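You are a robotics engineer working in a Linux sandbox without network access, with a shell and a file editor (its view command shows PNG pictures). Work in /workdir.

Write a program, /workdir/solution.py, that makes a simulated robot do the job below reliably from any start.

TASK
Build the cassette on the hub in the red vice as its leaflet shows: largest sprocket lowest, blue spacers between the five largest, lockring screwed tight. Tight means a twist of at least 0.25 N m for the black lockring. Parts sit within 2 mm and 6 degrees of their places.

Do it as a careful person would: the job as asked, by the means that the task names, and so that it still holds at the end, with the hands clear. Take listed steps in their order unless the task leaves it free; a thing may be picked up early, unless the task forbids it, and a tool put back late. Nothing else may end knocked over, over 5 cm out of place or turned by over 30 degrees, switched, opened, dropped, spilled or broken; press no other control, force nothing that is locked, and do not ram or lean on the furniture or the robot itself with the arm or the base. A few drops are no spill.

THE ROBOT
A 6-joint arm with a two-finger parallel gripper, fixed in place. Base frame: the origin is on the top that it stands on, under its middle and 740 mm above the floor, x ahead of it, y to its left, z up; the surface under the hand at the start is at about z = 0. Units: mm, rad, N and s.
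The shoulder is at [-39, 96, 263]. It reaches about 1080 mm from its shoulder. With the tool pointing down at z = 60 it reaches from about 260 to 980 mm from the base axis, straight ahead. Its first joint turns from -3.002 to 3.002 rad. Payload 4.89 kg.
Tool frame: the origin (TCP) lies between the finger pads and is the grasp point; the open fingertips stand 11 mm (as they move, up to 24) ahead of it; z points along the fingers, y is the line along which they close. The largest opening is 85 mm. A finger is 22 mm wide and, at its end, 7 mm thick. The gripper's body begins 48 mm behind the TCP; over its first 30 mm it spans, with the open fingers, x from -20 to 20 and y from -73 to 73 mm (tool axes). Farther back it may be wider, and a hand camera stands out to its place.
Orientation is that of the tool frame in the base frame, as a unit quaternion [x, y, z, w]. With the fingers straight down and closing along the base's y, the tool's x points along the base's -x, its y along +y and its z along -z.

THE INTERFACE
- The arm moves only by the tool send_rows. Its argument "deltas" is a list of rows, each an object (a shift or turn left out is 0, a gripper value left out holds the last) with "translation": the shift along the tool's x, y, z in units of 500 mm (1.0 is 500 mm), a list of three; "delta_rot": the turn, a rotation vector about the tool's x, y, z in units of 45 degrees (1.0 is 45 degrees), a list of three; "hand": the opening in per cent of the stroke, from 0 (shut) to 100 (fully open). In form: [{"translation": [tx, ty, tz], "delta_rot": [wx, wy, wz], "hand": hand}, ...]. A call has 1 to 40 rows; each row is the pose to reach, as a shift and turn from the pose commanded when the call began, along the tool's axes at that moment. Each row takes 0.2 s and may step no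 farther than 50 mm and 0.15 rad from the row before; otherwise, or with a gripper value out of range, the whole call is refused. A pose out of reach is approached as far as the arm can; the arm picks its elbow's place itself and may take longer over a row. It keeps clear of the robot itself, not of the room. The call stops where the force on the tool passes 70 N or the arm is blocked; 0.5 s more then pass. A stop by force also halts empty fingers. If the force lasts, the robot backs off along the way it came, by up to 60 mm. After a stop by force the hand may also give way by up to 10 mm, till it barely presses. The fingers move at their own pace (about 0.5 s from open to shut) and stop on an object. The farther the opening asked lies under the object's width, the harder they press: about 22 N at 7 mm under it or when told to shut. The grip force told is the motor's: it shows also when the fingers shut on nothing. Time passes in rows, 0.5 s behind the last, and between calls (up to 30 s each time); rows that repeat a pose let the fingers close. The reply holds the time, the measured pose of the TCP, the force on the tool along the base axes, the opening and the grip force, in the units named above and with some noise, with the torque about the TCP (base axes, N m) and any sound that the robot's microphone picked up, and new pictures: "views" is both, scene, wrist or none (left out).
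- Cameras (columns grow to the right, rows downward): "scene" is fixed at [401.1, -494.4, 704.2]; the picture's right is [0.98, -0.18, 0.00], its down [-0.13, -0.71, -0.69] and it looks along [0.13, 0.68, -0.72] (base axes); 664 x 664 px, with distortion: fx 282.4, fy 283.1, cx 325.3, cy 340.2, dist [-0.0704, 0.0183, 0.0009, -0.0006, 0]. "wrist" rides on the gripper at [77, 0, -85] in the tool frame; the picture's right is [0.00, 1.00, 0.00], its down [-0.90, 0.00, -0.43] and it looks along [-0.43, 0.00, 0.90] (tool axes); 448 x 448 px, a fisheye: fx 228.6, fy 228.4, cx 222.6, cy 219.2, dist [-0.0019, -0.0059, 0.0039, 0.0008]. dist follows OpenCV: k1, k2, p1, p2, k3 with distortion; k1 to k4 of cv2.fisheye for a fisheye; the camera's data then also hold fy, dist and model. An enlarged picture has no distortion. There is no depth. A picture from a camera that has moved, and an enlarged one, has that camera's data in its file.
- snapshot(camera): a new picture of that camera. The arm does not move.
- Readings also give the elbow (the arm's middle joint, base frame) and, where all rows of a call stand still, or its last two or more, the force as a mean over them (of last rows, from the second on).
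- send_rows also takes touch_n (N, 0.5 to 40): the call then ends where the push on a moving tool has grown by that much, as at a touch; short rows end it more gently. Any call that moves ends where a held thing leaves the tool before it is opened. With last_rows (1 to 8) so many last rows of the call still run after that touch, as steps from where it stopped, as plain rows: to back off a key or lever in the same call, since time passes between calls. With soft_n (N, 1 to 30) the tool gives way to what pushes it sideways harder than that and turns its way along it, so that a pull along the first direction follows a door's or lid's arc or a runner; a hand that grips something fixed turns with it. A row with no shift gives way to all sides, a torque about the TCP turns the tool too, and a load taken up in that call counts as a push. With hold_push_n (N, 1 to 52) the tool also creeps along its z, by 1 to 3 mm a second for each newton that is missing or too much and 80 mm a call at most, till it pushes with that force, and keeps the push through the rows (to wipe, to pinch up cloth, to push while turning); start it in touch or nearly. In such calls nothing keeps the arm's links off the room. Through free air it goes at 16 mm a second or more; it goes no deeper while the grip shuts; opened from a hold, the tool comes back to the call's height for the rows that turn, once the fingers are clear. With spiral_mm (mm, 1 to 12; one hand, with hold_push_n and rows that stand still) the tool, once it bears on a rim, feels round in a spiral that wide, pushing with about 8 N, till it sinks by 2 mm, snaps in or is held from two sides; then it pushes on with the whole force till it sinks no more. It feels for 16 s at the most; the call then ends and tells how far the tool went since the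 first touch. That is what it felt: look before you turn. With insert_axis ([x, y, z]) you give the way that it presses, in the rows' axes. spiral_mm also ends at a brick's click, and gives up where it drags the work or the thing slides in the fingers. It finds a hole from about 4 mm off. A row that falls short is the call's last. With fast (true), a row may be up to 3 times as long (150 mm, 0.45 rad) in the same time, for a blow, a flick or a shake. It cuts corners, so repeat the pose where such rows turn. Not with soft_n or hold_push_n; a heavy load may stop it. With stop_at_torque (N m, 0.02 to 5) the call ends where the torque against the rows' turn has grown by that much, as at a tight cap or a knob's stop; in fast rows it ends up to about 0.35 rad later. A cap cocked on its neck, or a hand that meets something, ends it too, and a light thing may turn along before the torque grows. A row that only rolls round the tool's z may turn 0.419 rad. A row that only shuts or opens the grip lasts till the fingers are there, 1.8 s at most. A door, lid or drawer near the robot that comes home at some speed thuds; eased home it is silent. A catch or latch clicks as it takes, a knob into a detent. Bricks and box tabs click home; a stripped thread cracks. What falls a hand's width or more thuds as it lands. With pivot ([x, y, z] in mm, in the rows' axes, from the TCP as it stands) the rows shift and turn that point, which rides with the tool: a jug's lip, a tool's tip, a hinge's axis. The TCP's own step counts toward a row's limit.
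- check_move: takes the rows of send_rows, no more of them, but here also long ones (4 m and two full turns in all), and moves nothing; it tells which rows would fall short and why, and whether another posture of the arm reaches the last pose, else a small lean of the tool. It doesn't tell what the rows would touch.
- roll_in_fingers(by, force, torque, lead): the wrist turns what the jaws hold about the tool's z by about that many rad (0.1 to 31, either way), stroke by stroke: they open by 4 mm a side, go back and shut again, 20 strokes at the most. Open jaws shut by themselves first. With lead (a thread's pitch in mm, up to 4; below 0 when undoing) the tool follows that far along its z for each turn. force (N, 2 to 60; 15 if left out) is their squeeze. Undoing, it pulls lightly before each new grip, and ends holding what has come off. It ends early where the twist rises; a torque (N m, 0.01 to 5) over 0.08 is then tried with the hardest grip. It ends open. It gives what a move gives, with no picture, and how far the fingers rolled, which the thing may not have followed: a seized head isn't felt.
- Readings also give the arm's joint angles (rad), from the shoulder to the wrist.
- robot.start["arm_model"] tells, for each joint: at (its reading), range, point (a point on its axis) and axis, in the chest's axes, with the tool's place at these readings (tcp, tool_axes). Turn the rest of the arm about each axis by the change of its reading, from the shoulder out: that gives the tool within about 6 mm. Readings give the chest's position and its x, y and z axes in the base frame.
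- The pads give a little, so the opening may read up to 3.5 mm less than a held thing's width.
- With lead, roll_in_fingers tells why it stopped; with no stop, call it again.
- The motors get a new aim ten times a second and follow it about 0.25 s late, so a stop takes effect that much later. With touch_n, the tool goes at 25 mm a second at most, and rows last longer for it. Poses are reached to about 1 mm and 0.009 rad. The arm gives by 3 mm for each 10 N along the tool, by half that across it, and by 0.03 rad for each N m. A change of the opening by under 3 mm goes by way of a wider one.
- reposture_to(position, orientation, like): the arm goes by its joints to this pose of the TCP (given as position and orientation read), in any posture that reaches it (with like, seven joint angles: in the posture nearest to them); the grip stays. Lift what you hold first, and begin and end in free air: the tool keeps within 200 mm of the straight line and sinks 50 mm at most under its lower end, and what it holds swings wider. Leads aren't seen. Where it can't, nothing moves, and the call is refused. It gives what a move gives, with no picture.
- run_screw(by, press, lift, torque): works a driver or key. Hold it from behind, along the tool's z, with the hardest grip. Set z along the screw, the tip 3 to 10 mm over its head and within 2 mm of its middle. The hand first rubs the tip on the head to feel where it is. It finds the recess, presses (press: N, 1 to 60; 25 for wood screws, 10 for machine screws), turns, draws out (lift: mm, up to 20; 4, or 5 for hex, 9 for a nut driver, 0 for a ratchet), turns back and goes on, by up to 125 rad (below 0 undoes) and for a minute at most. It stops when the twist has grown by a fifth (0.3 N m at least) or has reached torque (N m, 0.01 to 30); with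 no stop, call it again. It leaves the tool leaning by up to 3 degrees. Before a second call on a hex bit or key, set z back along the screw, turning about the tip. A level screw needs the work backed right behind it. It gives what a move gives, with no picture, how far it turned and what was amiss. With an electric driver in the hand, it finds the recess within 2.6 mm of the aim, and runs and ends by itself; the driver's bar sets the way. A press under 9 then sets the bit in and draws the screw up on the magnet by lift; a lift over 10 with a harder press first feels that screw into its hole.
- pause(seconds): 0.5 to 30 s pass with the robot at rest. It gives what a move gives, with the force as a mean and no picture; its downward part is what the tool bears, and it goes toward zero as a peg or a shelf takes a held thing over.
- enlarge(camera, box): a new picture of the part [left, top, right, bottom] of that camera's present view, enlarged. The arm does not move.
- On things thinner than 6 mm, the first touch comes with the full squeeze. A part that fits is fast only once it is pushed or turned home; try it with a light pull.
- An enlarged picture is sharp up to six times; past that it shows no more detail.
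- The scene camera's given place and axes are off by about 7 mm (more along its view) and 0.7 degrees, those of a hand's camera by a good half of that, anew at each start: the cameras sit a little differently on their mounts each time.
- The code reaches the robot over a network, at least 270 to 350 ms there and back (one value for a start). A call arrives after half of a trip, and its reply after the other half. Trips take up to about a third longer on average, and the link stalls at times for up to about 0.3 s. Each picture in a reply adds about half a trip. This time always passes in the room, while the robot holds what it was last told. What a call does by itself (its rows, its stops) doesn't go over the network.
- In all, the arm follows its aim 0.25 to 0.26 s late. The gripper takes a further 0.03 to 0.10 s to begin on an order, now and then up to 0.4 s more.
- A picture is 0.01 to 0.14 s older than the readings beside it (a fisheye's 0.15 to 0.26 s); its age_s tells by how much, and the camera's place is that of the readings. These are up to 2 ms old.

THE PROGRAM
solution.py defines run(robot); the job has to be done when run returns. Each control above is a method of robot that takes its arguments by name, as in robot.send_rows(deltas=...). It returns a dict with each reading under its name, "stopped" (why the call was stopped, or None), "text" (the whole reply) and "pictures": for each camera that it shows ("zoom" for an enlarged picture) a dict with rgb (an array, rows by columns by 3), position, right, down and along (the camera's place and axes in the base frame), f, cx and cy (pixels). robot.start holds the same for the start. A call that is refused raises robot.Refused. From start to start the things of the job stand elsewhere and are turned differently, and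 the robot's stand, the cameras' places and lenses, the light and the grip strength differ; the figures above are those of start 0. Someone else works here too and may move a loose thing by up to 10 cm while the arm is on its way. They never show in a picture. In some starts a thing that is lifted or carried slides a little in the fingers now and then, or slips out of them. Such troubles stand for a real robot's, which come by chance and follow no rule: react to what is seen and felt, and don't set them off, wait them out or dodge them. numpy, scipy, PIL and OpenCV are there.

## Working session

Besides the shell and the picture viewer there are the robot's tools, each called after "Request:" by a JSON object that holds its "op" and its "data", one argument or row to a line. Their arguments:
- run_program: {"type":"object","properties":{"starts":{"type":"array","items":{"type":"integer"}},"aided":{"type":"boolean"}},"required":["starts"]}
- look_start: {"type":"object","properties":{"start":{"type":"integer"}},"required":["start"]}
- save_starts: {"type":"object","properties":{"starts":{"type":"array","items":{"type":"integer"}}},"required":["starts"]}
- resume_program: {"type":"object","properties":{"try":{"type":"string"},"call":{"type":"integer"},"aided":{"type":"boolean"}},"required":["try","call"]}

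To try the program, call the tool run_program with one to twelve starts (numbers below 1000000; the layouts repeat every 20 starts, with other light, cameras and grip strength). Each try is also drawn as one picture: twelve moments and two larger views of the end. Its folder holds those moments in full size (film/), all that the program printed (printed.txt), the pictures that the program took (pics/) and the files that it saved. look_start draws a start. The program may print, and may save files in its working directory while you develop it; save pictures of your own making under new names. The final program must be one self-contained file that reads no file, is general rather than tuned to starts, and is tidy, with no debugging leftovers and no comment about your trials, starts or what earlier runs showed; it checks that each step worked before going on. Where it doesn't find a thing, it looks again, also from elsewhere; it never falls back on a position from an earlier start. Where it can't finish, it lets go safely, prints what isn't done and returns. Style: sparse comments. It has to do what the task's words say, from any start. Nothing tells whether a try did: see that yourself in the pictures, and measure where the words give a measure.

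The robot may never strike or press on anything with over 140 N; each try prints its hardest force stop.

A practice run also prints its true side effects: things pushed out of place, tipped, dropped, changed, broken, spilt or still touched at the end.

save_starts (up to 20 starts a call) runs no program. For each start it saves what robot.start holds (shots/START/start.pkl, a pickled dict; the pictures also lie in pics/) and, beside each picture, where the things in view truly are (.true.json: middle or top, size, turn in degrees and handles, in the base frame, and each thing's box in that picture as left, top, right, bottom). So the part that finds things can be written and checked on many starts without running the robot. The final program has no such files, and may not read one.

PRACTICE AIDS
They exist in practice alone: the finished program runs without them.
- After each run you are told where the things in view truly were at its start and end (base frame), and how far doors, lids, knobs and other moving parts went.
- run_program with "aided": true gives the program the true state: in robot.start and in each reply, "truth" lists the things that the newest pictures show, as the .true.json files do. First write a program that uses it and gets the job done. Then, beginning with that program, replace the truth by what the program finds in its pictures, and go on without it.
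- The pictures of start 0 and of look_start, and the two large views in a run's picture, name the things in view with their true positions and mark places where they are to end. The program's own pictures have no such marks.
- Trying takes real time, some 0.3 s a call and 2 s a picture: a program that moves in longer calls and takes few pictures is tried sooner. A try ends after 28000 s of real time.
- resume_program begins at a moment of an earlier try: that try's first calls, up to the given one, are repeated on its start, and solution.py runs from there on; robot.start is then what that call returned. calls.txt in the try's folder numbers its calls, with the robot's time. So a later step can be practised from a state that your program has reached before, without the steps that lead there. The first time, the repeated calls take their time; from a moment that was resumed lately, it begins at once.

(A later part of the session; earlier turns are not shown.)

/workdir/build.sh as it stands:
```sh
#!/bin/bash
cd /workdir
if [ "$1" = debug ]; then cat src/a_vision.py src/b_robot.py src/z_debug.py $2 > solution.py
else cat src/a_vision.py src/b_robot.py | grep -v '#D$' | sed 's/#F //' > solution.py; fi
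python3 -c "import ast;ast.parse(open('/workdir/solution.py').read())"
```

```bash
cd /workdir && cat src/a_vision.py
```

```text
"""Builds the seven-speed cassette on the hub in the red vice. Units: mm, rad, N."""
import math
from dataclasses import dataclass

import cv2
import numpy as np
from scipy import ndimage as ndi
from scipy.optimize import least_squares
from scipy.spatial.transform import Rotation as Rot

UP = np.array([0.0, 0.0, 1.0])
DOWN = np.diag([-1.0, 1.0, -1.0])
SPLINE = math.tau / 9

# The hub, with heights from the top of its splines.
HUB_HEIGHT, SEAT, AXLE_TOP = 147.0, -29.4, 13.0
RAIL_TOP = 13.6
VICE = (60.0, 42.0)
THREAD_PITCH, LOCKRING_HOME = 1.05, 8.8
TOOTH = [1.0, 0.96, 0.6, 0.12, -0.69, -1.42, -2.08, -2.6, -3.12, -3.52, -3.68, -3.83, -3.9]
BENCH_TINT = np.array([-0.115, -0.12])


def wrap(angle, period=math.tau):
    return (angle + period / 2) % period - period / 2


def turn(axis, angle):
    return Rot.from_euler(axis, angle).as_matrix()


def heading(angle):
    return np.array([math.cos(angle), math.sin(angle), 0.0])


def azimuth(v):
    return math.atan2(v[1], v[0])


def apart(a, b):
    return math.hypot(a[0] - b[0], a[1] - b[1])


@dataclass
class Pose:
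    p: np.ndarray
    R: np.ndarray

    def __mul__(self, other):
        return Pose(self.p + self.R @ other.p, self.R @ other.R)

    def inverse(self):
        return Pose(-self.R.T @ self.p, self.R.T)

    def shifted(self, by):
        return Pose(self.p + by, self.R)

    def nudged(self, x):
        return Pose(self.p + x[:3], Rot.from_rotvec(x[3:6]).as_matrix() @ self.R)

    @property
    def yaw(self):
        return azimuth(self.R[:, 1]) - math.pi / 2

    @property
    def tilt(self):
        return math.acos(min(1.0, abs(self.R[2, 2])))

    @property
    def tilted(self):
        return self.tilt > 0.07

    @property
    def normal(self):
        return self.R[:, 2] if self.tilted else UP


def level(p, yaw=0.0):
    return Pose(np.array(p, float), turn('z', yaw))


def hand_down(p, yaw):
    return Pose(np.array(p, float), turn('z', yaw) @ DOWN)


# ---------------------------------------------------------------- shapes
# An outline has a row per point: place, tangent, and the depth of the wall whose foot is seen instead.

def outline(radius, angles, z=0.0, hole=False, wall=0.0):
    def at(t):
        r = radius(t) if callable(radius) else radius
        return np.stack([r * np.cos(t), r * np.sin(t), np.full_like(t, z)], -1)
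    tangent = at(angles + 0.004) - at(angles - 0.004)
    tangent /= np.linalg.norm(tangent, axis=1, keepdims=True) * (-1 if hole else 1)
    return np.column_stack([at(angles), tangent, np.full(len(angles), wall)])


def around(n):
    return (np.arange(n) + 0.5) * math.tau / n


def spline_outline(outer, inner, half_deg, hole=False):
    k = np.arange(9)[:, None] * 40.0
    rows = [outline(outer, np.radians(k + np.linspace(2 - half_deg, half_deg - 2, 5)).ravel(), hole=hole),
            outline(inner, np.radians(k + np.linspace(half_deg + 2, 38 - half_deg, 5)).ravel(), hole=hole)]
    for side in (-1, 1):
        radial = np.array([heading(t) for t in np.radians(k + side * half_deg).ravel()])
        for r in (0.35 * outer + 0.65 * inner, 0.65 * outer + 0.35 * inner):
            rows.append(np.column_stack([radial * r, radial * (side if hole else -side), np.zeros(9)]))
    return np.vstack(rows)


@dataclass(frozen=True, eq=False)
class Kind:
    """A kind of part; its origin is the middle of its top face."""
    name: str
    colour: str
    teeth: int
    radius: float
    bore: float
    height: float
    bite: float  # how far the fingertips reach below the top face
    edges: np.ndarray

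    @property
    def width(self):
        return 2 * self.radius * (math.cos(math.pi / self.teeth) if self.teeth else 1)

    @property
    def rim(self):
        return self.edges[np.hypot(self.edges[:, 0], self.edges[:, 1]) > self.bore + 1.5]

    @property
    def rest(self):
        return self.height + (0 if self.colour == 'black' else RAIL_TOP)


def sprocket(teeth, height, bite):
    pitch = 6.35 / math.sin(math.pi / teeth)

    def radius(t):
        return pitch + np.interp(np.abs((t * teeth / math.tau) % 1 - 0.5) * 24, np.arange(13), TOOTH)
    edges = np.vstack([outline(radius, around(teeth * 12)), spline_outline(17.42, 16.28, 12, hole=True)])
    return Kind(f'{teeth}-tooth sprocket', 'grey', teeth, pitch + 1, 16.8, height, bite, edges)


SPACER = Kind('spacer', 'blue', 0, 20.78, 17.6, 3.15, 8.0,
              np.vstack([outline(20.78, around(120), wall=3.15), outline(17.6, around(80), hole=True, wall=3.15)]))
LOCKRING = Kind('lockring', 'black', 0, 20.4, 11.1, 13.0, 8.0,
                np.vstack([outline(lambda t: 20.25 + 0.22 * np.cos(24 * t), around(168), wall=7.6),
                           outline(11.12, around(60), hole=True, wall=np.nan)]))
STACK = [sprocket(18, 1.85, 8.0), SPACER, sprocket(17, 1.85, 8.0), SPACER, sprocket(16, 1.85, 8.0), SPACER,
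         sprocket(15, 1.85, 8.0), SPACER, sprocket(14, 1.85, 8.0), sprocket(13, 5.0, 8.0), sprocket(12, 5.0, 6.8)]
KINDS = list(dict.fromkeys(STACK)) + [LOCKRING]  #D
HUB_EDGES = np.vstack([spline_outline(17.08, 16.02, 8), outline(28.9, around(90), z=-34.4)])


# ---------------------------------------------------------------- pictures

def project(pic, points):
    d = np.asarray(points, float) - pic['position']
    x, y, z = d @ pic['right'], d @ pic['down'], d @ pic['along']
    k = pic.get('dist')
    if pic.get('model') == 'fisheye':
        r = np.hypot(x, y) + 1e-12
        t = np.arctan2(r, z)
        s = t * (1 + k[0] * t ** 2 + k[1] * t ** 4 + k[2] * t ** 6 + k[3] * t ** 8) / r
        u, v = x * s, y * s
    else:
        u, v = x / np.maximum(z, 1), y / np.maximum(z, 1)
        if k is not None:
            r2 = u * u + v * v
            s = 1 + k[0] * r2 + k[1] * r2 ** 2 + k[4] * r2 ** 3
            u, v = (u * s + 2 * k[2] * u * v + k[3] * (r2 + 2 * u * u),
                    v * s + k[2] * (r2 + 2 * v * v) + 2 * k[3] * u * v)
    return np.stack([pic['cx'] + pic['f'] * u, pic['cy'] + pic.get('fy', pic['f']) * v], -1)


def seen_from(pic, camera):
    return dict(pic, position=camera.p, right=camera.R[:, 0], down=camera.R[:, 1], along=camera.R[:, 2])


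def camera_of(pic):
    axes = np.array([pic['right'], pic['down'], pic['along']]).T
    return Pose(np.array(pic['position'], float), Rot.from_matrix(axes).as_matrix())


def pixels(pic, uv):
    uv = uv.clip(-9, 9999).astype(np.float32)
    return cv2.remap(pic['rgb'].astype(np.float32), uv[..., 0], uv[..., 1], cv2.INTER_LINEAR,
                     borderMode=cv2.BORDER_REPLICATE)


def in_view(pic, uv, margin=0):
    h, w = pic['rgb'].shape[:2]
    return (uv.min(-1) > margin) & (uv[..., 0] < w - 1 - margin) & (uv[..., 1] < h - 1 - margin)


def sample(pic, points):
    uv = project(pic, points)
    d = points - pic['position']
    return pixels(pic, uv), in_view(pic, uv) & (d @ pic['along'] > 0.5 * np.linalg.norm(d, axis=-1))


def grid(plane, half, step):
    g = np.arange(-round(half / step), round(half / step) + 1) * step
    return plane.p + g[None, :, None] * plane.R[:, 0] + g[:, None, None] * plane.R[:, 1]


def disc(radius):
    return cv2.getStructuringElement(cv2.MORPH_ELLIPSE, (2 * radius + 1, 2 * radius + 1))


def chroma(rgb):
    log = np.log(rgb + 6.0)
    return log[..., [0, 2]] - log[..., [1]]


def white_point(rgb, ok):
    """The camera's colour cast, taken from the green bench."""
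    c = chroma(rgb)
    bench = ok & (c[..., 0] < -0.04) & (c.sum(-1) < -0.13) & (rgb[..., 1] > 40)
    return np.median(c[bench], axis=0) - BENCH_TINT if bench.sum() > 200 else np.zeros(2)


def colours(rgb, ok, white):
    """How much each pixel looks like each material, from 0 to 1."""
    def ramp(x, zero, one):
        return np.clip((x - zero) / (one - zero), 0, 1)
    a, b = np.moveaxis(chroma(rgb) - white, -1, 0)
    green, warm, light = -(a + b) / 2, (a - b) / 2, rgb.mean(-1)
    bench = (green > 0.06) & (np.abs(warm) < 0.09)
    wood = (a > 0.1) & (b < -0.75 * a)
    ground = ok & (bench | wood)
    light = light / (np.median(light[ground]) if ground.sum() > 50 else 110.0)
    plain = ramp(np.abs(warm), 0.14, 0.08)
    maps = dict(bench=bench, wood=wood, red=(a > 0.22) & (b > -0.42 * a),
                grey=plain * ramp(green, 0.085, 0.04) * ramp(light, 0.55, 0.75),
                paper=plain * ramp(green, 0.085, 0.04) * ramp(light, 1.0, 1.2),
                blue=ramp(-warm, 0.03, 0.13),
                black=plain * ramp(green, 0.11, 0.06) * ramp(light, 1.5, 0.65))
    return {name: (m * ok).astype(np.float32) for name, m in maps.items()}


def polar(radius, step):
    n = int(radius / step)
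    y, x = np.mgrid[-n:n + 1, -n:n + 1] * step
    return np.hypot(x, y), np.arctan2(y, x)


def correlate(image, kernel):
    return cv2.filter2D(image.astype(np.float32), -1, kernel.astype(np.float32), borderType=cv2.BORDER_CONSTANT)


def band_mean(image, step, inner, outer):
    r, _ = polar(outer, step)
    band = (r >= inner) & (r <= outer)
    return correlate(image, band / band.sum())


def teeth_score(image, step, kind):
    """How much of the pattern round each point repeats as often as this sprocket's teeth."""
    r, t = polar(kind.radius, step)
    band = np.clip(2 - abs(r - kind.radius + 2.5), 0, 1)
    band /= band.sum()
    wave = band * np.exp(1j * kind.teeth * t)
    wave -= band * wave.sum()
    power = (correlate(image, wave.real) ** 2 + correlate(image, wave.imag) ** 2).sum(-1)
    spread = correlate((image ** 2).sum(-1), band) - (correlate(image, band) ** 2).sum(-1)
    return np.sqrt(2 * power / (spread.clip(0) + 0.15))


def circle_score(image, step, radius):
    """How well the edges at this distance from each point run round it."""
    image = cv2.GaussianBlur(image, (0, 0), 0.6 / step)
    slope = (cv2.Sobel(image, -1, 1, 0) + 1j * cv2.Sobel(image, -1, 0, 1)) / (8 * step)
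    run = (slope ** 2).sum(-1) / ((abs(slope) ** 2).sum(-1) + 0.03)
    r, t = polar(radius + 2, step)
    band = np.exp(-0.5 * ((r - radius) / 0.6) ** 2)
    band /= band.sum()
    return correlate(run.real, band * np.cos(2 * t)) + correlate(run.imag, band * np.sin(2 * t))


def part_score(rgb, maps, step, kind):
    """Near 1 where a part of this kind lies centred."""
    image = np.sqrt(rgb + 4)
    if kind.teeth:
        return teeth_score(image, step, kind)
    like = maps[kind.colour]
    ring = (band_mean(like, step, kind.bore + 0.5, kind.radius - 0.5)
            - 0.6 * band_mean(like, step, kind.radius + 1.5, kind.radius + 7)
            - 0.3 * band_mean(like, step, 0.3 * kind.bore, kind.bore - 2.5))
    circles = np.minimum(circle_score(image, step, kind.radius), circle_score(image, step, kind.bore))
    return np.sqrt(ring.clip(0) * circles.clip(0.05))


def peaks(score, points, spacing, floor, count):
    score, found = score.copy(), []
    while len(found) < count and score.max() > floor:
        at = points[np.unravel_index(score.argmax(), score.shape)]
        found.append((float(score.max()), at))
        score[np.linalg.norm(points - at, axis=-1) < spacing] = floor
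    return found


def vice_guesses(pic):
    """Red things on the bench, the ones between wooden trays first."""
    points = grid(level([0, 0, 15]), 1000, 4)
    rgb, ok = sample(pic, points)
    r = np.hypot(points[..., 0], points[..., 1])
    ok &= (r > 250) & (r < 1000)
    c = colours(rgb, ok, white_point(rgb, ok))
    red, bench, wood = (cv2.blur(c[m], (n, n)) for m, n in (('red', 21), ('bench', 51), ('wood', 91)))
    found = []
    for score, at in peaks(np.sqrt(red.clip(0)) * bench * (0.02 + wood), points, 120, 2e-3, 3):
        near = (c['red'] > 0) & (np.linalg.norm(points - at, axis=-1) < 80)
        found.append((score, points[near].mean(0)))
    return found


def hub_top(pic, near, search):
    """The black body inside its bright flange."""
    points = grid(level(near), search + 22, 0.5)
    rgb, ok = sample(pic, points)
    light = np.log(rgb.mean(-1) + 5)
    contrast = np.minimum(band_mean(light, 0.5, 17.5, 21), band_mean(light, 0.5, 0, 5))
    contrast = (contrast - band_mean(light, 0.5, 10, 15.5)) * (band_mean(ok.astype(np.float32), 0.5, 0, 21) > 0.99)
    found = peaks(contrast, points, 30, 0.3, 1)
    return found[0][1] if found else None


def vice_angle(pic, hub, white):
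    """The direction of the vice's base plate, to a quarter turn."""
    points = grid(level([hub[0], hub[1], 5]), 70, 0.5)
    red = cv2.morphologyEx(colours(*sample(pic, points), white)['red'], cv2.MORPH_OPEN, disc(2)) > 0
    if red.sum() < 400:
        return None
    return math.radians(cv2.minAreaRect(points[red][:, :2].astype(np.float32))[2])


# ---------------------------------------------------------------- outline fitting

def placed(edges, pose):
    return edges[:, :3] @ pose.R.T + pose.p


def find_edges(pic, edges, pose, reach):
    """The outline's points in view, the picture's edges nearest to them, and the edges' normals."""
    edges = edges.copy()
    eye = pose.R.T @ (pic['position'] - pose.p) - edges[:, :3]
    facing = eye[:, 0] * edges[:, 4] - eye[:, 1] * edges[:, 3] > 0
    edges[facing, 2] -= edges[facing, 6]
    edges = edges[np.isfinite(edges[:, 2])]
    points = placed(edges, pose)
    uv = project(pic, points)
    t = project(pic, points + 0.1 * edges[:, 3:6] @ pose.R.T) - uv
    normal = np.stack([t[:, 1], -t[:, 0]], -1) / np.linalg.norm(t, axis=1, keepdims=True).clip(1e-9)
    s = np.arange(-reach - 3, reach + 3.1, 0.5)
    slope = ndi.gaussian_filter1d(np.sqrt(pixels(pic, uv[:, None] + normal[:, None] * s[:, None]) + 4), 1.6, 1, 1)
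    light = slope.mean(-1)
    strength = np.sqrt(light ** 2 + 3 * ((slope - light[..., None]) ** 2).sum(-1))
    peak = strength * (strength >= ndi.maximum_filter1d(strength, 3, 1)) * (np.abs(s) <= reach)
    k = (peak * np.exp(-0.5 * (s / reach) ** 2)).argmax(1).clip(1, len(s) - 2)
    i = np.arange(len(k))
    a, b, c = strength[i, k - 1], strength[i, k], strength[i, k + 1]
    offset = s[k] + 0.25 * (a - c) / np.minimum(a - 2 * b + c, -1e-6)
    ok = (peak[i, k] > 0.05) & in_view(pic, uv, 3)
    return edges[ok], (uv + normal * offset[:, None])[ok], normal[ok], len(edges)


def misfit(pic, pose, match):
    edges, found, normal, _ = match
    return ((project(pic, placed(edges, pose)) - found) * normal).sum(1)


def fit(pic, edges, pose, reaches=(10, 7, 4, 3, 2), free=(0, 1, 2, 3, 4, 5)):
    """The pose that lays an outline on the picture, and the share of the outline that then lies on edges."""
    free = list(free)
    scale = np.array([1, 1, 1, 0.04, 0.04, 0.04])[free]

    def moved(x):
        step = np.zeros(6)
        step[free] = x * scale
        return pose.nudged(step)
    for reach in reaches:
        match = find_edges(pic, edges, pose, reach) if len(edges) >= 25 else [[]]
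        if len(match[0]) < 25:
            return pose, 0.0
        pose = moved(least_squares(lambda x: np.r_[misfit(pic, moved(x), match), 0.05 * x], np.zeros(len(free)),
                                   loss='cauchy', f_scale=reach / 5, max_nfev=8).x)
    return pose, float((np.abs(misfit(pic, pose, match)) < 0.8).sum() / match[3])


def tooth_phase(pic, kind, plane):
    """The turn about the plane's axis at which a sprocket has a gap or a tooth."""
    t = around(720)
    r = (kind.radius - np.linspace(0.5, 4.5, 7))[:, None, None]
    points = plane.p + r * (np.cos(t)[:, None] * plane.R[:, 0] + np.sin(t)[:, None] * plane.R[:, 1])
    wave = np.exp(1j * kind.teeth * t) @ np.sqrt(sample(pic, points)[0] + 4).mean(0)
    return np.angle((wave ** 2).sum()) / (2 * kind.teeth)


def index_sprocket(pic, kind, pose):
    """Of the turns that lay the teeth alike, the one that also fits the lugs and the printed number."""
    def score(p):
        bore = kind.edges[kind.teeth * 12:]
        lugs = (np.abs(misfit(pic, p, find_edges(pic, bore, p, 3))) < 1.2).sum() / len(bore)
        middle = (17.4 + kind.radius - 4.9) / 2
        patch = grid(p * level([0, -middle, 0]), 1.6, 0.2)
        light = np.log(sample(pic, patch)[0].mean(-1) + 5)
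        return lugs + 0.5 * min(light.std(), 0.25)
    return max((pose * level([0, 0, 0], k * math.tau / kind.teeth) for k in range(kind.teeth)), key=score)


def best(fits):
    return max(fits, key=lambda found: found[1])


def fit_sprocket(pic, kind, guess):
    phase = tooth_phase(pic, kind, guess)
    pose, quality = best(fit(pic, kind.rim, guess * level([0, 0, 0], phase + t), (14, 10, 7, 4, 3))
                         for t in (0, math.pi / kind.teeth))
    if quality < 0.3:
        return pose, 0.0
    return fit(pic, kind.edges, index_sprocket(pic, kind, pose), (3, 2))


def fit_ring(pic, kind, guess):
    starts = [fit(pic, kind.edges, guess, reaches, free)[0]
              for reaches, free in (((8, 5), (0, 1)), ((12, 8, 5), (0, 1, 2)), ((16, 12, 8, 5), (0, 1, 2, 3, 4)))]
    turns = (0.0, 0.087, 0.175) if kind is LOCKRING else (0.0,)
    return best(fit(pic, kind.edges, pose * level([0, 0, 0], t), (4, 3, 2)) for pose in starts for t in turns)


def match_part(pic, kind, plane, white, search):
    """Finds a part near a plane's origin and about level with it: its pose and how well it fits."""
    points = grid(plane, kind.radius + search + 8, 0.5)
    rgb, ok = sample(pic, points)
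    score = part_score(rgb, colours(rgb, ok, white), 0.5, kind) * (np.linalg.norm(points - plane.p, axis=-1) <= search)
    found = plane, 0.0
    for _, centre in peaks(score, points, 3, 0.1, 3):
        if found[1] < 0.7:
            found = best([found, (fit_sprocket if kind.teeth else fit_ring)(pic, kind, Pose(centre, plane.R))])
    return found


def rail_direction(pic, pose, kind, white):
    """Which way the tray's rails run under a part; None where there are none."""
    points = grid(level([pose.p[0], pose.p[1], RAIL_TOP]), kind.radius + 18, 0.5)
    rgb, ok = sample(pic, points)
    wood = cv2.erode(colours(rgb, ok, white)['wood'], disc(4)) > 0
    if wood.mean() < 0.1:
        return None
    light = cv2.GaussianBlur(np.log(rgb.mean(-1) + 5), (0, 0), 1)
    slope = cv2.Sobel(light, -1, 1, 0) + 1j * cv2.Sobel(light, -1, 0, 1)
    return np.angle((slope[wood] ** 2).sum()) / 2 + math.pi / 2


def calibrate(views, hub, mount):
    """The hub's pose and the camera's true mount, from (picture, tool pose, matched edges) of several views."""
    def poses(x):
        return hub.nudged(np.r_[x[:3], 0, 0, x[3]]), mount.nudged(x[4:10])

    def residuals(x):
        h, m = poses(x)
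        jitter = x[10:].reshape(-1, 3)
        rows = [misfit(seen_from(pic, (tool * m).shifted(j)), h, match) for (pic, tool, match), j in zip(views, jitter)]
        return np.concatenate(rows + [x[4:7] / 8, x[7:10] / 0.014, x[10:] / 0.3])
    scale = np.r_[1, 1, 1, 0.02, 1, 1, 1, 0.01, 0.01, 0.01, np.full(3 * len(views), 0.3)]
    x = least_squares(residuals, np.zeros(len(scale)), x_scale=scale, max_nfev=30).x
    return *poses(x), float(np.abs(x[10:]).max())
```

```bash
cd /workdir && ./build.sh debug && cat dev/sum.sh && cat dev/show.py && ls runs | tail -5
```

```text
#!/bin/bash
cd /workdir
for d in runs/$1_*; do echo "#### $d $(tail -1 $d/printed.txt | cut -c1-100) | grip $(grep -m1 gripped $d/log.txt | cut -d' ' -f5) felt $(grep -c felt $d/log.txt) | $(grep rolled $d/log.txt | awk '{printf "%s/%s/%s ", $2,$3,$4}') ring $(grep ' ring' $d/log.txt | tail -1 | cut -c7-40)"; awk '/^==/{p=$2} /MISHAP|SOUND|pressed|pushed|passed its limit|blocked/{print "    ",p,$0}' $d/log.txt | cut -c1-140; done
import pickle,sys,cv2,numpy as np
sys.path.insert(0,'/workdir/dev')
from mont import montage
def load(run):
    P=pickle.load(open(f'/workdir/runs/{run}/pics.pkl','rb'))
    for p in P: p['rgb']=cv2.imdecode(np.frombuffer(p['png'],np.uint8),1)
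    return P
if __name__=='__main__':
    P=load(sys.argv[1]); ks=[int(k) for k in sys.argv[4:]]
    montage([P[k]['rgb'] for k in ks],int(sys.argv[2]),int(sys.argv[3]),'/workdir/tmp/a.png',ks)
032_start1019
032_start2000
032_start2003
032_start2006
032_start2010
```

Request:
{"op": "run_program", "data": {
  "starts": [3012,3032,3052,3072,3013,3016,3010,3006]
}}

```text
start 3012: the program ran to its end; ended at 529 s after 264 calls; force stops 0; side effects: none; picture: runs/033_start3012/film.png
truly, at the start (base frame, mm): eighteen-tooth sprocket middle [282.0, 416.0, 15.0], turned 56.0 degrees; sprocket spacer middle [400.0, 680.0, 15.0], turned 32.0 degrees; seventeen-tooth sprocket middle [195.0, 475.0, 15.0], turned 56.0 degrees; sprocket spacer middle [549.0, 603.0, 15.0], turned 32.0 degrees; sixteen-tooth sprocket middle [109.0, 533.0, 15.0], turned 56.0 degrees; fifteen-tooth sprocket middle [338.0, 499.0, 15.0], turned 56.0 degrees; sprocket spacer middle [469.0, 730.0, 15.0], turned 32.0 degrees; fourteen-tooth sprocket middle [251.0, 558.0, 15.0], turned 56.0 degrees; thirteen-tooth sprocket middle [165.0, 616.0, 16.0], turned 56.0 degrees; twelve-tooth sprocket middle [472.0, 566.0, 16.0], turned 32.0 degrees; black lockring middle [352.0, 751.0, 7.0], turned 70.0 degrees; sprocket rest middle [223.0, 517.0, 7.0], turned 56.0 degrees; planet cage middle [79.0, 316.0, 14.0], turned 45.0 degrees; gear ring middle [15.0, 380.0, 15.0], turned 45.0 degrees
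truly, at the end (base frame, mm): eighteen-tooth sprocket middle [277.0, 642.0, 119.0], turned 45.0 degrees; seventeen-tooth sprocket middle [276.0, 642.0, 124.0], turned 45.0 degrees; sixteen-tooth sprocket middle [277.0, 642.0, 129.0], turned 45.0 degrees; fifteen-tooth sprocket middle [277.0, 641.0, 134.0], turned 44.0 degrees; fourteen-tooth sprocket middle [277.0, 642.0, 139.0], turned 46.0 degrees; thirteen-tooth sprocket middle [277.0, 642.0, 142.0], turned 45.0 degrees; twelve-tooth sprocket middle [276.0, 642.0, 147.0], turned 45.0 degrees; black lockring middle [277.0, 642.0, 150.0], turned -101.0 degrees; sprocket rest middle [218.0, 514.0, 7.0], turned 54.0 degrees; spacer rest middle [473.0, 644.0, 7.0], turned 32.0 degrees; leaflet middle [61.0, 829.0, 133.0], turned 43.0 degrees; valve core box middle [574.0, 819.0, 12.0], turned 40.0 degrees; gear ring middle [15.0, 380.0, 15.0], turned 45.0 degrees; ball ring middle [-49.0, 444.0, 8.0], turned 45.0 degrees; planet cage middle [79.0, 316.0, 14.0], turned 45.0 degrees; puncture kit middle [648.0, 751.0, 11.0], turned 131.0 degrees
The cassette is built and its lockring is tight.

start 3032: the program ran to its end; ended at 673 s after 304 calls; force stops 0; side effects: none; picture: runs/033_start3032/film.png
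truly, at the start (base frame, mm): eighteen-tooth sprocket middle [282.0, 416.0, 15.0], turned 56.0 degrees; sprocket spacer middle [400.0, 680.0, 15.0], turned 32.0 degrees; seventeen-tooth sprocket middle [195.0, 475.0, 15.0], turned 56.0 degrees; sprocket spacer middle [549.0, 603.0, 15.0], turned 32.0 degrees; sixteen-tooth sprocket middle [109.0, 533.0, 15.0], turned 56.0 degrees; sprocket spacer middle [509.0, 666.0, 15.0], turned 32.0 degrees; fifteen-tooth sprocket middle [338.0, 499.0, 15.0], turned 56.0 degrees; sprocket spacer middle [469.0, 730.0, 15.0], turned 32.0 degrees; fourteen-tooth sprocket middle [251.0, 558.0, 15.0], turned 56.0 degrees; thirteen-tooth sprocket middle [165.0, 616.0, 16.0], turned 56.0 degrees; twelve-tooth sprocket middle [472.0, 566.0, 16.0], turned 32.0 degrees; black lockring middle [352.0, 751.0, 7.0], turned 70.0 degrees; leaflet middle [-330.0, 436.0, 133.0], turned 45.0 degrees; ball ring middle [-49.0, 444.0, 8.0], turned 45.0 degrees; large ball cage middle [-140.0, 401.0, 3.0], turned 45.0 degrees; gear ring middle [15.0, 380.0, 15.0], turned 45.0 degrees
truly, at the end (base frame, mm): eighteen-tooth sprocket middle [276.0, 642.0, 119.0], turned 45.0 degrees; seventeen-tooth sprocket middle [277.0, 642.0, 124.0], turned 46.0 degrees; sixteen-tooth sprocket middle [277.0, 642.0, 129.0], turned 45.0 degrees; fifteen-tooth sprocket middle [277.0, 642.0, 134.0], turned 45.0 degrees; fourteen-tooth sprocket middle [277.0, 642.0, 139.0], turned 44.0 degrees; thirteen-tooth sprocket middle [277.0, 642.0, 142.0], turned 45.0 degrees; twelve-tooth sprocket middle [277.0, 642.0, 147.0], turned 44.0 degrees; black lockring middle [277.0, 642.0, 150.0], turned -33.0 degrees; sprocket rest middle [227.0, 517.0, 7.0], turned 56.0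 degrees; spacer rest middle [473.0, 644.0, 7.0], turned 32.0 degrees; leaflet middle [61.0, 829.0, 133.0], turned 43.0 degrees; valve core box middle [574.0, 819.0, 12.0], turned 40.0 degrees; gear ring middle [15.0, 380.0, 15.0], turned 45.0 degrees; ball ring middle [-49.0, 444.0, 8.0], turned 45.0 degrees; planet cage middle [79.0, 316.0, 14.0], turned 45.0 degrees; puncture kit middle [648.0, 751.0, 11.0], turned 131.0 degrees
Trying the 14-tooth sprocket again: the fingers did not get hold of it.
The cassette is built and its lockring is tight.

start 3052: the program ran to its end; ended at 956 s after 412 calls; force stops 0; side effects: none; picture: runs/033_start3052/film.png
truly, at the start (base frame, mm): eighteen-tooth sprocket middle [282.0, 416.0, 15.0], turned 56.0 degrees; sprocket spacer middle [400.0, 680.0, 15.0], turned 32.0 degrees; seventeen-tooth sprocket middle [195.0, 475.0, 15.0], turned 56.0 degrees; sprocket spacer middle [549.0, 603.0, 15.0], turned 32.0 degrees; sixteen-tooth sprocket middle [109.0, 533.0, 15.0], turned 56.0 degrees; sprocket spacer middle [509.0, 666.0, 15.0], turned 32.0 degrees; fifteen-tooth sprocket middle [338.0, 499.0, 15.0], turned 56.0 degrees; sprocket spacer middle [469.0, 730.0, 15.0], turned 32.0 degrees; fourteen-tooth sprocket middle [251.0, 558.0, 15.0], turned 56.0 degrees; thirteen-tooth sprocket middle [165.0, 615.0, 16.0], turned 56.0 degrees; twelve-tooth sprocket middle [472.0, 566.0, 16.0], turned 32.0 degrees; black lockring middle [352.0, 751.0, 7.0], turned 70.0 degrees; sprocket rest middle [223.0, 516.0, 7.0], turned 56.0 degrees
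truly, at the end (base frame, mm): eighteen-tooth sprocket middle [277.0, 641.0, 119.0], turned 45.0 degrees; seventeen-tooth sprocket middle [277.0, 642.0, 124.0], turned 43.0 degrees; sixteen-tooth sprocket middle [276.0, 642.0, 129.0], turned 44.0 degrees; fifteen-tooth sprocket middle [277.0, 642.0, 134.0], turned 45.0 degrees; fourteen-tooth sprocket middle [277.0, 642.0, 139.0], turned 45.0 degrees; thirteen-tooth sprocket middle [277.0, 642.0, 142.0], turned 45.0 degrees; twelve-tooth sprocket middle [277.0, 641.0, 147.0], turned 45.0 degrees; black lockring middle [277.0, 642.0, 150.0], turned -34.0 degrees; sprocket rest middle [222.0, 520.0, 7.0], turned 56.0 degrees; spacer rest middle [473.0, 643.0, 7.0], turned 32.0 degrees; leaflet middle [61.0, 829.0, 133.0], turned 43.0 degrees; valve core box middle [574.0, 819.0, 12.0], turned 40.0 degrees; gear ring middle [15.0, 380.0, 15.0], turned 45.0 degrees; ball ring middle [-49.0, 444.0, 8.0], turned 45.0 degrees; planet cage middle [79.0, 316.0, 14.0], turned 45.0 degrees; puncture kit middle [648.0, 751.0, 11.0], turned 131.0 degrees
Trying the 14-tooth sprocket again: the fingers did not get hold of it.
Trying the 14-tooth sprocket again: the fingers did not get hold of it.
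Trying the 14-tooth sprocket again: the fingers did not get hold of it.
Trying the 14-tooth sprocket again: the fingers did not get hold of it.
Trying the 14-tooth sprocket again: it slipped out.
Trying the 14-tooth sprocket again: the fingers did not get hold of it.
The cassette is built and its lockring is tight.

start 3072: the program ran to its end; ended at 585 s after 273 calls; force stops 0; side effects: none; picture: runs/033_start3072/film.png
truly, at the start (base frame, mm): eighteen-tooth sprocket middle [282.0, 416.0, 15.0], turned 56.0 degrees; sprocket spacer middle [400.0, 680.0, 15.0], turned 32.0 degrees; seventeen-tooth sprocket middle [195.0, 475.0, 15.0], turned 56.0 degrees; sprocket spacer middle [549.0, 603.0, 15.0], turned 32.0 degrees; sixteen-tooth sprocket middle [109.0, 533.0, 15.0], turned 56.0 degrees; sprocket spacer middle [509.0, 666.0, 15.0], turned 32.0 degrees; fifteen-tooth sprocket middle [338.0, 499.0, 15.0], turned 56.0 degrees; sprocket spacer middle [469.0, 730.0, 15.0], turned 32.0 degrees; fourteen-tooth sprocket middle [251.0, 558.0, 15.0], turned 56.0 degrees; thirteen-tooth sprocket middle [165.0, 616.0, 16.0], turned 56.0 degrees; twelve-tooth sprocket middle [472.0, 566.0, 16.0], turned 32.0 degrees; black lockring middle [352.0, 751.0, 7.0], turned 70.0 degrees
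truly, at the end (base frame, mm): eighteen-tooth sprocket middle [277.0, 642.0, 119.0], turned 44.0 degrees; seventeen-tooth sprocket middle [277.0, 642.0, 124.0], turned 44.0 degrees; sixteen-tooth sprocket middle [277.0, 641.0, 129.0], turned 43.0 degrees; fifteen-tooth sprocket middle [276.0, 642.0, 134.0], turned 45.0 degrees; fourteen-tooth sprocket middle [277.0, 642.0, 139.0], turned 45.0 degrees; thirteen-tooth sprocket middle [277.0, 642.0, 142.0], turned 46.0 degrees; twelve-tooth sprocket middle [277.0, 642.0, 147.0], turned 46.0 degrees; black lockring middle [277.0, 642.0, 150.0], turned -36.0 degrees; sprocket rest middle [219.0, 515.0, 7.0], turned 54.0 degrees; spacer rest middle [473.0, 644.0, 7.0], turned 32.0 degrees; leaflet middle [61.0, 829.0, 133.0], turned 44.0 degrees; valve core box middle [573.0, 819.0, 12.0], turned 40.0 degrees; gear ring middle [15.0, 380.0, 15.0], turned 45.0 degrees; ball ring middle [-49.0, 444.0, 8.0], turned 45.0 degrees; planet cage middle [79.0, 316.0, 14.0], turned 45.0 degrees; puncture kit middle [648.0, 752.0, 11.0], turned 131.0 degrees
The cassette is built and its lockring is tight.

start 3013: the program ran to its end; ended at 562 s after 275 calls; force stops 0; side effects: none; picture: runs/033_start3013/film.png
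truly, at the start (base frame, mm): eighteen-tooth sprocket middle [439.0, 63.0, 15.0], turned 15.0 degrees; sprocket spacer middle [810.0, 254.0, 15.0], turned -29.0 degrees; seventeen-tooth sprocket middle [411.0, 164.0, 15.0], turned 15.0 degrees; sprocket spacer middle [815.0, 86.0, 15.0], turned -29.0 degrees; sixteen-tooth sprocket middle [385.0, 264.0, 15.0], turned 15.0 degrees; sprocket spacer middle [851.0, 152.0, 15.0], turned -29.0 degrees; fifteen-tooth sprocket middle [535.0, 89.0, 15.0], turned 15.0 degrees; sprocket spacer middle [887.0, 218.0, 15.0], turned -29.0 degrees; fourteen-tooth sprocket middle [508.0, 190.0, 15.0], turned 15.0 degrees; thirteen-tooth sprocket middle [481.0, 290.0, 16.0], turned 15.0 degrees; twelve-tooth sprocket middle [745.0, 135.0, 16.0], turned -29.0 degrees; black lockring middle [877.0, 339.0, 7.0], turned 10.0 degrees; ball ring middle [280.0, 348.0, 8.0], turned 0.0 degrees; leaflet middle [568.0, 535.0, 133.0], turned -1.0 degrees; gear ring middle [280.0, 258.0, 15.0], turned 0.0 degrees; large ball cage middle [185.0, 383.0, 3.0], turned 0.0 degrees
truly, at the end (base frame, mm): eighteen-tooth sprocket middle [650.0, 258.0, 119.0], turned 0.0 degrees; seventeen-tooth sprocket middle [650.0, 258.0, 124.0], turned 0.0 degrees; sixteen-tooth sprocket middle [650.0, 258.0, 129.0], turned 1.0 degrees; fifteen-tooth sprocket middle [650.0, 257.0, 134.0], turned 1.0 degrees; fourteen-tooth sprocket middle [650.0, 258.0, 139.0], turned 0.0 degrees; thirteen-tooth sprocket middle [650.0, 258.0, 142.0], turned 0.0 degrees; twelve-tooth sprocket middle [650.0, 257.0, 147.0], turned 0.0 degrees; black lockring middle [650.0, 258.0, 150.0], turned -86.0 degrees; spacer rest middle [814.0, 172.0, 7.0], turned -29.0 degrees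; sprocket rest middle [460.0, 177.0, 7.0], turned 15.0 degrees; leaflet middle [568.0, 535.0, 133.0], turned -1.0 degrees; valve core box middle [985.0, 173.0, 12.0], turned -5.0 degrees; gear ring middle [280.0, 258.0, 15.0], turned 0.0 degrees; ball ring middle [280.0, 348.0, 8.0], turned 0.0 degrees; planet cage middle [280.0, 168.0, 14.0], turned 0.0 degrees; puncture kit middle [990.0, 73.0, 11.0], turned 86.0 degrees
The cassette is built and its lockring is tight.

start 3016: the program ran to its end; ended at 616 s after 290 calls; force stops 0; side effects: none; picture: runs/033_start3016/film.png
truly, at the start (base frame, mm): eighteen-tooth sprocket middle [281.0, 399.0, 15.0], turned 64.0 degrees; sprocket spacer middle [351.0, 703.0, 15.0], turned 52.0 degrees; seventeen-tooth sprocket middle [186.0, 445.0, 15.0], turned 64.0 degrees; sprocket spacer middle [517.0, 681.0, 15.0], turned 52.0 degrees; sixteen-tooth sprocket middle [94.0, 490.0, 15.0], turned 64.0 degrees; sprocket spacer middle [458.0, 727.0, 15.0], turned 52.0 degrees; fifteen-tooth sprocket middle [324.0, 489.0, 15.0], turned 64.0 degrees; sprocket spacer middle [399.0, 773.0, 15.0], turned 52.0 degrees; fourteen-tooth sprocket middle [230.0, 535.0, 15.0], turned 64.0 degrees; thirteen-tooth sprocket middle [137.0, 580.0, 16.0], turned 64.0 degrees; twelve-tooth sprocket middle [457.0, 620.0, 16.0], turned 52.0 degrees; black lockring middle [276.0, 778.0, 7.0], turned 63.0 degrees; sprocket rest middle [208.0, 490.0, 7.0], turned 64.0 degrees
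truly, at the end (base frame, mm): eighteen-tooth sprocket middle [277.0, 642.0, 119.0], turned 42.0 degrees; seventeen-tooth sprocket middle [277.0, 641.0, 124.0], turned 44.0 degrees; sixteen-tooth sprocket middle [277.0, 642.0, 129.0], turned 45.0 degrees; fifteen-tooth sprocket middle [276.0, 642.0, 134.0], turned 45.0 degrees; fourteen-tooth sprocket middle [277.0, 642.0, 139.0], turned 43.0 degrees; thirteen-tooth sprocket middle [277.0, 641.0, 142.0], turned 45.0 degrees; twelve-tooth sprocket middle [277.0, 642.0, 147.0], turned 45.0 degrees; black lockring middle [277.0, 642.0, 150.0], turned -68.0 degrees; spacer rest middle [432.0, 702.0, 7.0], turned 58.0 degrees; sprocket rest middle [208.0, 490.0, 7.0], turned 64.0 degrees; leaflet middle [105.0, 878.0, 133.0], turned 46.0 degrees; valve core box middle [574.0, 819.0, 12.0], turned 40.0 degrees; gear ring middle [15.0, 380.0, 15.0], turned 45.0 degrees; ball ring middle [-49.0, 444.0, 8.0], turned 45.0 degrees; planet cage middle [79.0, 316.0, 14.0], turned 45.0 degrees; puncture kit middle [648.0, 751.0, 11.0], turned 131.0 degrees
The cassette is built and its lockring is tight.

start 3010: the program ran to its end; ended at 567 s after 273 calls; force stops 0; side effects: none; picture: runs/033_start3010/film.png
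truly, at the start (base frame, mm): eighteen-tooth sprocket middle [392.0, 112.0, 15.0], turned -16.0 degrees; sprocket spacer middle [789.0, 275.0, 15.0], turned 9.0 degrees; seventeen-tooth sprocket middle [421.0, 213.0, 15.0], turned -16.0 degrees; sprocket spacer middle [896.0, 146.0, 15.0], turned 9.0 degrees; sixteen-tooth sprocket middle [449.0, 312.0, 15.0], turned -16.0 degrees; sprocket spacer middle [884.0, 220.0, 15.0], turned 9.0 degrees; fifteen-tooth sprocket middle [488.0, 85.0, 15.0], turned -16.0 degrees; sprocket spacer middle [873.0, 294.0, 15.0], turned 9.0 degrees; fourteen-tooth sprocket middle [517.0, 186.0, 15.0], turned -16.0 degrees; thirteen-tooth sprocket middle [545.0, 285.0, 16.0], turned -16.0 degrees; twelve-tooth sprocket middle [811.0, 142.0, 16.0], turned 9.0 degrees; black lockring middle [772.0, 369.0, 7.0], turned -14.0 degrees; sprocket rest middle [469.0, 199.0, 7.0], turned -16.0 degrees; planet cage middle [280.0, 168.0, 14.0], turned 0.0 degrees; gear ring middle [280.0, 258.0, 15.0], turned 0.0 degrees; cage cover middle [185.0, 153.0, 3.0], turned 0.0 degrees
truly, at the end (base frame, mm): eighteen-tooth sprocket middle [650.0, 258.0, 119.0], turned -1.0 degrees; seventeen-tooth sprocket middle [650.0, 258.0, 124.0], turned 0.0 degrees; sixteen-tooth sprocket middle [650.0, 258.0, 129.0], turned 0.0 degrees; fifteen-tooth sprocket middle [650.0, 258.0, 134.0], turned 0.0 degrees; fourteen-tooth sprocket middle [650.0, 258.0, 139.0], turned 0.0 degrees; thirteen-tooth sprocket middle [650.0, 258.0, 142.0], turned 0.0 degrees; twelve-tooth sprocket middle [650.0, 258.0, 147.0], turned 0.0 degrees; black lockring middle [650.0, 258.0, 150.0], turned -110.0 degrees; sprocket rest middle [469.0, 199.0, 7.0], turned -16.0 degrees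; spacer rest middle [843.0, 213.0, 7.0], turned 9.0 degrees; leaflet middle [686.0, 525.0, 133.0], turned 1.0 degrees; valve core box middle [985.0, 173.0, 12.0], turned -5.0 degrees; gear ring middle [280.0, 258.0, 15.0], turned 0.0 degrees; planet cage middle [280.0, 168.0, 14.0], turned 0.0 degrees; ball ring middle [280.0, 348.0, 8.0], turned 0.0 degrees; puncture kit middle [990.0, 73.0, 11.0], turned 86.0 degrees
The cassette is built and its lockring is tight.

start 3006: the program ran to its end; ended at 681 s after 271 calls; force stops 0; side effects: none; picture: runs/033_start3006/film.png
truly, at the start (base frame, mm): eighteen-tooth sprocket middle [472.0, 91.0, 15.0], turned 13.0 degrees; sprocket spacer middle [674.0, 180.0, 15.0], turned 17.0 degrees; seventeen-tooth sprocket middle [449.0, 194.0, 15.0], turned 13.0 degrees; sprocket spacer middle [798.0, 67.0, 15.0], turned 17.0 degrees; sixteen-tooth sprocket middle [427.0, 294.0, 15.0], turned 13.0 degrees; sprocket spacer middle [776.0, 139.0, 15.0], turned 17.0 degrees; fifteen-tooth sprocket middle [569.0, 113.0, 15.0], turned 13.0 degrees; sprocket spacer middle [754.0, 210.0, 15.0], turned 17.0 degrees; fourteen-tooth sprocket middle [547.0, 215.0, 15.0], turned 13.0 degrees; thirteen-tooth sprocket middle [524.0, 316.0, 16.0], turned 13.0 degrees; twelve-tooth sprocket middle [714.0, 51.0, 16.0], turned 17.0 degrees; black lockring middle [791.0, 313.0, 7.0], turned -19.0 degrees; sprocket rest middle [498.0, 205.0, 7.0], turned 13.0 degrees; planet cage middle [280.0, 168.0, 14.0], turned 0.0 degrees
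truly, at the end (base frame, mm): eighteen-tooth sprocket middle [650.0, 258.0, 119.0], turned 0.0 degrees; seventeen-tooth sprocket middle [650.0, 258.0, 124.0], turned 0.0 degrees; sixteen-tooth sprocket middle [650.0, 258.0, 129.0], turned 0.0 degrees; fifteen-tooth sprocket middle [650.0, 258.0, 134.0], turned 1.0 degrees; fourteen-tooth sprocket middle [650.0, 258.0, 139.0], turned 1.0 degrees; thirteen-tooth sprocket middle [650.0, 258.0, 142.0], turned 0.0 degrees; twelve-tooth sprocket middle [650.0, 258.0, 147.0], turned -2.0 degrees; black lockring middle [650.0, 258.0, 150.0], turned 114.0 degrees; spacer rest middle [736.0, 126.0, 7.0], turned 17.0 degrees; sprocket rest middle [498.0, 205.0, 7.0], turned 13.0 degrees; leaflet middle [634.0, 521.0, 133.0], turned 2.0 degrees; valve core box middle [985.0, 173.0, 12.0], turned -5.0 degrees; gear ring middle [280.0, 258.0, 15.0], turned 0.0 degrees; ball ring middle [280.0, 348.0, 8.0], turned 0.0 degrees; planet cage middle [280.0, 168.0, 14.0], turned 0.0 degrees; puncture kit middle [990.0, 73.0, 11.0], turned 86.0 degrees
The cassette is built and its lockring is tight.
```

```bash
cd /workdir && for s in 3012 3032 3072; do echo "#### $s"; awk '/^== 14/{f=1} /^== 13/{f=0} f' runs/033_start$s/log.txt | cut -c1-190; done
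```

```text
#### 3012
== 14-tooth sprocket call 178 t 297.7 [pic 53]
 inspect 14-tooth sprocket [250.51 557.45  16.88] 56.0 0.8 0.98
 plan 454.6 -0.2 rails 146.2 merit -51.78 clear 10.53 [pic 54]
 again [250.91 557.77  16.3 ] 56.0 0.8 0.98
 down [ 0.14 -0.16 -0.5 ] True
 gripped 57.3 57.59 40.8 [-0.8  -0.28 16.39] [0.0, -0.6, 11.0] [pic 55]
 in hand [ 1.71 -0.17 16.12] moved [ 2.51 -0.17 -0.28] tilt 0.3 dyaw -1.4 0.94 57.3 [pic 56]
 in hand [ 1.72 -0.16 16.13] moved [0.01 0.   0.02] tilt 0.2 dyaw 0.0 0.93 57.3
 off [-0.16  0.22  4.15] -0.3 0.2
 lowered: top -9.79 lowest -0.97 xy [ 0.45 -0.68] [-0.2, -0.3, 0.2] [pic 57]
 seated -0.9 yaw 0.4 tilt 0.0 0.94 127
#### 3032
== 14-tooth sprocket call 188 t 332.2 [pic 53]
 inspect 14-tooth sprocket [250.16 556.95  16.95] 56.1 0.8 0.94
 plan 94.7 -0.2 rails 146.1 merit -51.14 clear 10.49 [pic 54]
 again [250.65 557.14  16.09] 56.1 0.8 0.97
   stopped: stopped in row 4: the force on the tool changed by as much a [251.4 553.7  32.3] [0.6, -0.9, 1.0]
 down [-1.12 -0.46 -3.62] False
 gripped 12.0 57.59 42.4 [ 0.14 -0.86 23.25] [-2.5, -3.7, 8.4]
MISHAP the fingers did not get hold of it [pic 55]
 inspect 14-tooth sprocket [274.25 643.32 129.58] 61.9 14.1 0.36 [pic 56]
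 inspect 14-tooth sprocket [271.35 637.24 140.39] -158.8 24.6 0.39 [pic 57]
 inspect 14-tooth sprocket [272.78 651.98 147.37] -19.8 52.2 0.37 [pic 58]
 seated -1.08 yaw 2.1 tilt 3.9 0.2 168
== 14-tooth sprocket call 207 t 376.2 [pic 59]
 inspect 14-tooth sprocket [269.16 549.42  23.89] 44.9 30.4 0.3 [pic 60] [pic 61]
seen [('14', [(273, 552), (166, 615)]), ('13', [(168, 615), (475, 563)]), ('12', [(474, 565), (167, 613)]), ('lo', [(351, 748)])] [pic 62] [pic 63]
seen [('14', [(273, 552), (166, 615)]), ('13', [(168, 615), (276, 552)]), ('12', [(474, 565), (167, 613)]), ('lo', [(351, 748), (-35, 447)])] [pic 64]
 inspect 14-tooth sprocket [272.21 552.59  17.26] 39.6 0.8 0.99
 plan 463.9 -0.2 rails 145.7 merit -27.1 clear 12.77 [pic 65]
 again [272.8  552.63  16.04] 39.6 0.8 0.99
 down [-0.22 -0.12 -0.07] True
 gripped 58.0 57.59 42.3 [-0.96 -0.75 15.79] [-1.8, -1.3, 6.9] [pic 66]
 in hand [-0.86  0.19 14.67] moved [ 0.1   0.19 -1.12] tilt 0.1 dyaw 0.6 0.93 58.0 [pic 67]
 in hand [-0.85  0.19 14.68] moved [0.01 0.   0.01] tilt 0.1 dyaw -0.0 0.93 58.0
 off [ 0.11 -0.35  5.1 ] 0.1 0.1
 lowered: top -8.7 lowest -1.44 xy [-0.24 -0.36] [-0.1, 0.6, 0.9] [pic 68]
 seated -0.92 yaw 0.7 tilt 0.1 0.96 128
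#### 3072
== 14-tooth sprocket call 184 t 332.9 [pic 53]
 inspect 14-tooth sprocket [250.07 556.88  17.1 ] 56.0 0.7 0.98
 plan 94.6 -0.2 rails 146.0 merit -50.46 clear 11.24 [pic 54]
 again [250.93 557.73  16.31] 56.0 0.7 0.97
 down [-1.51  0.02  0.26] True
 gripped 57.1 57.59 27.3 [ 0.94  0.34 15.92] [-0.2, 2.0, 11.0] [pic 55]
 in hand [ 2.66 -0.11 15.8 ] moved [ 1.72 -0.11 -0.13] tilt 0.1 dyaw -1.2 0.91 57.1 [pic 56]
 in hand [ 2.67 -0.12 15.8 ] moved [ 0.01 -0.01 -0.  ] tilt 0.2 dyaw -0.0 0.9 57.1
 off [0.65 0.15 4.07] 0.1 0.2
 lowered: top -9.59 lowest -0.71 xy [ 0.18 -0.38] [-1.0, -3.6, 1.9] [pic 57]
 seated -0.78 yaw -0.1 tilt 0.0 0.91 129
```

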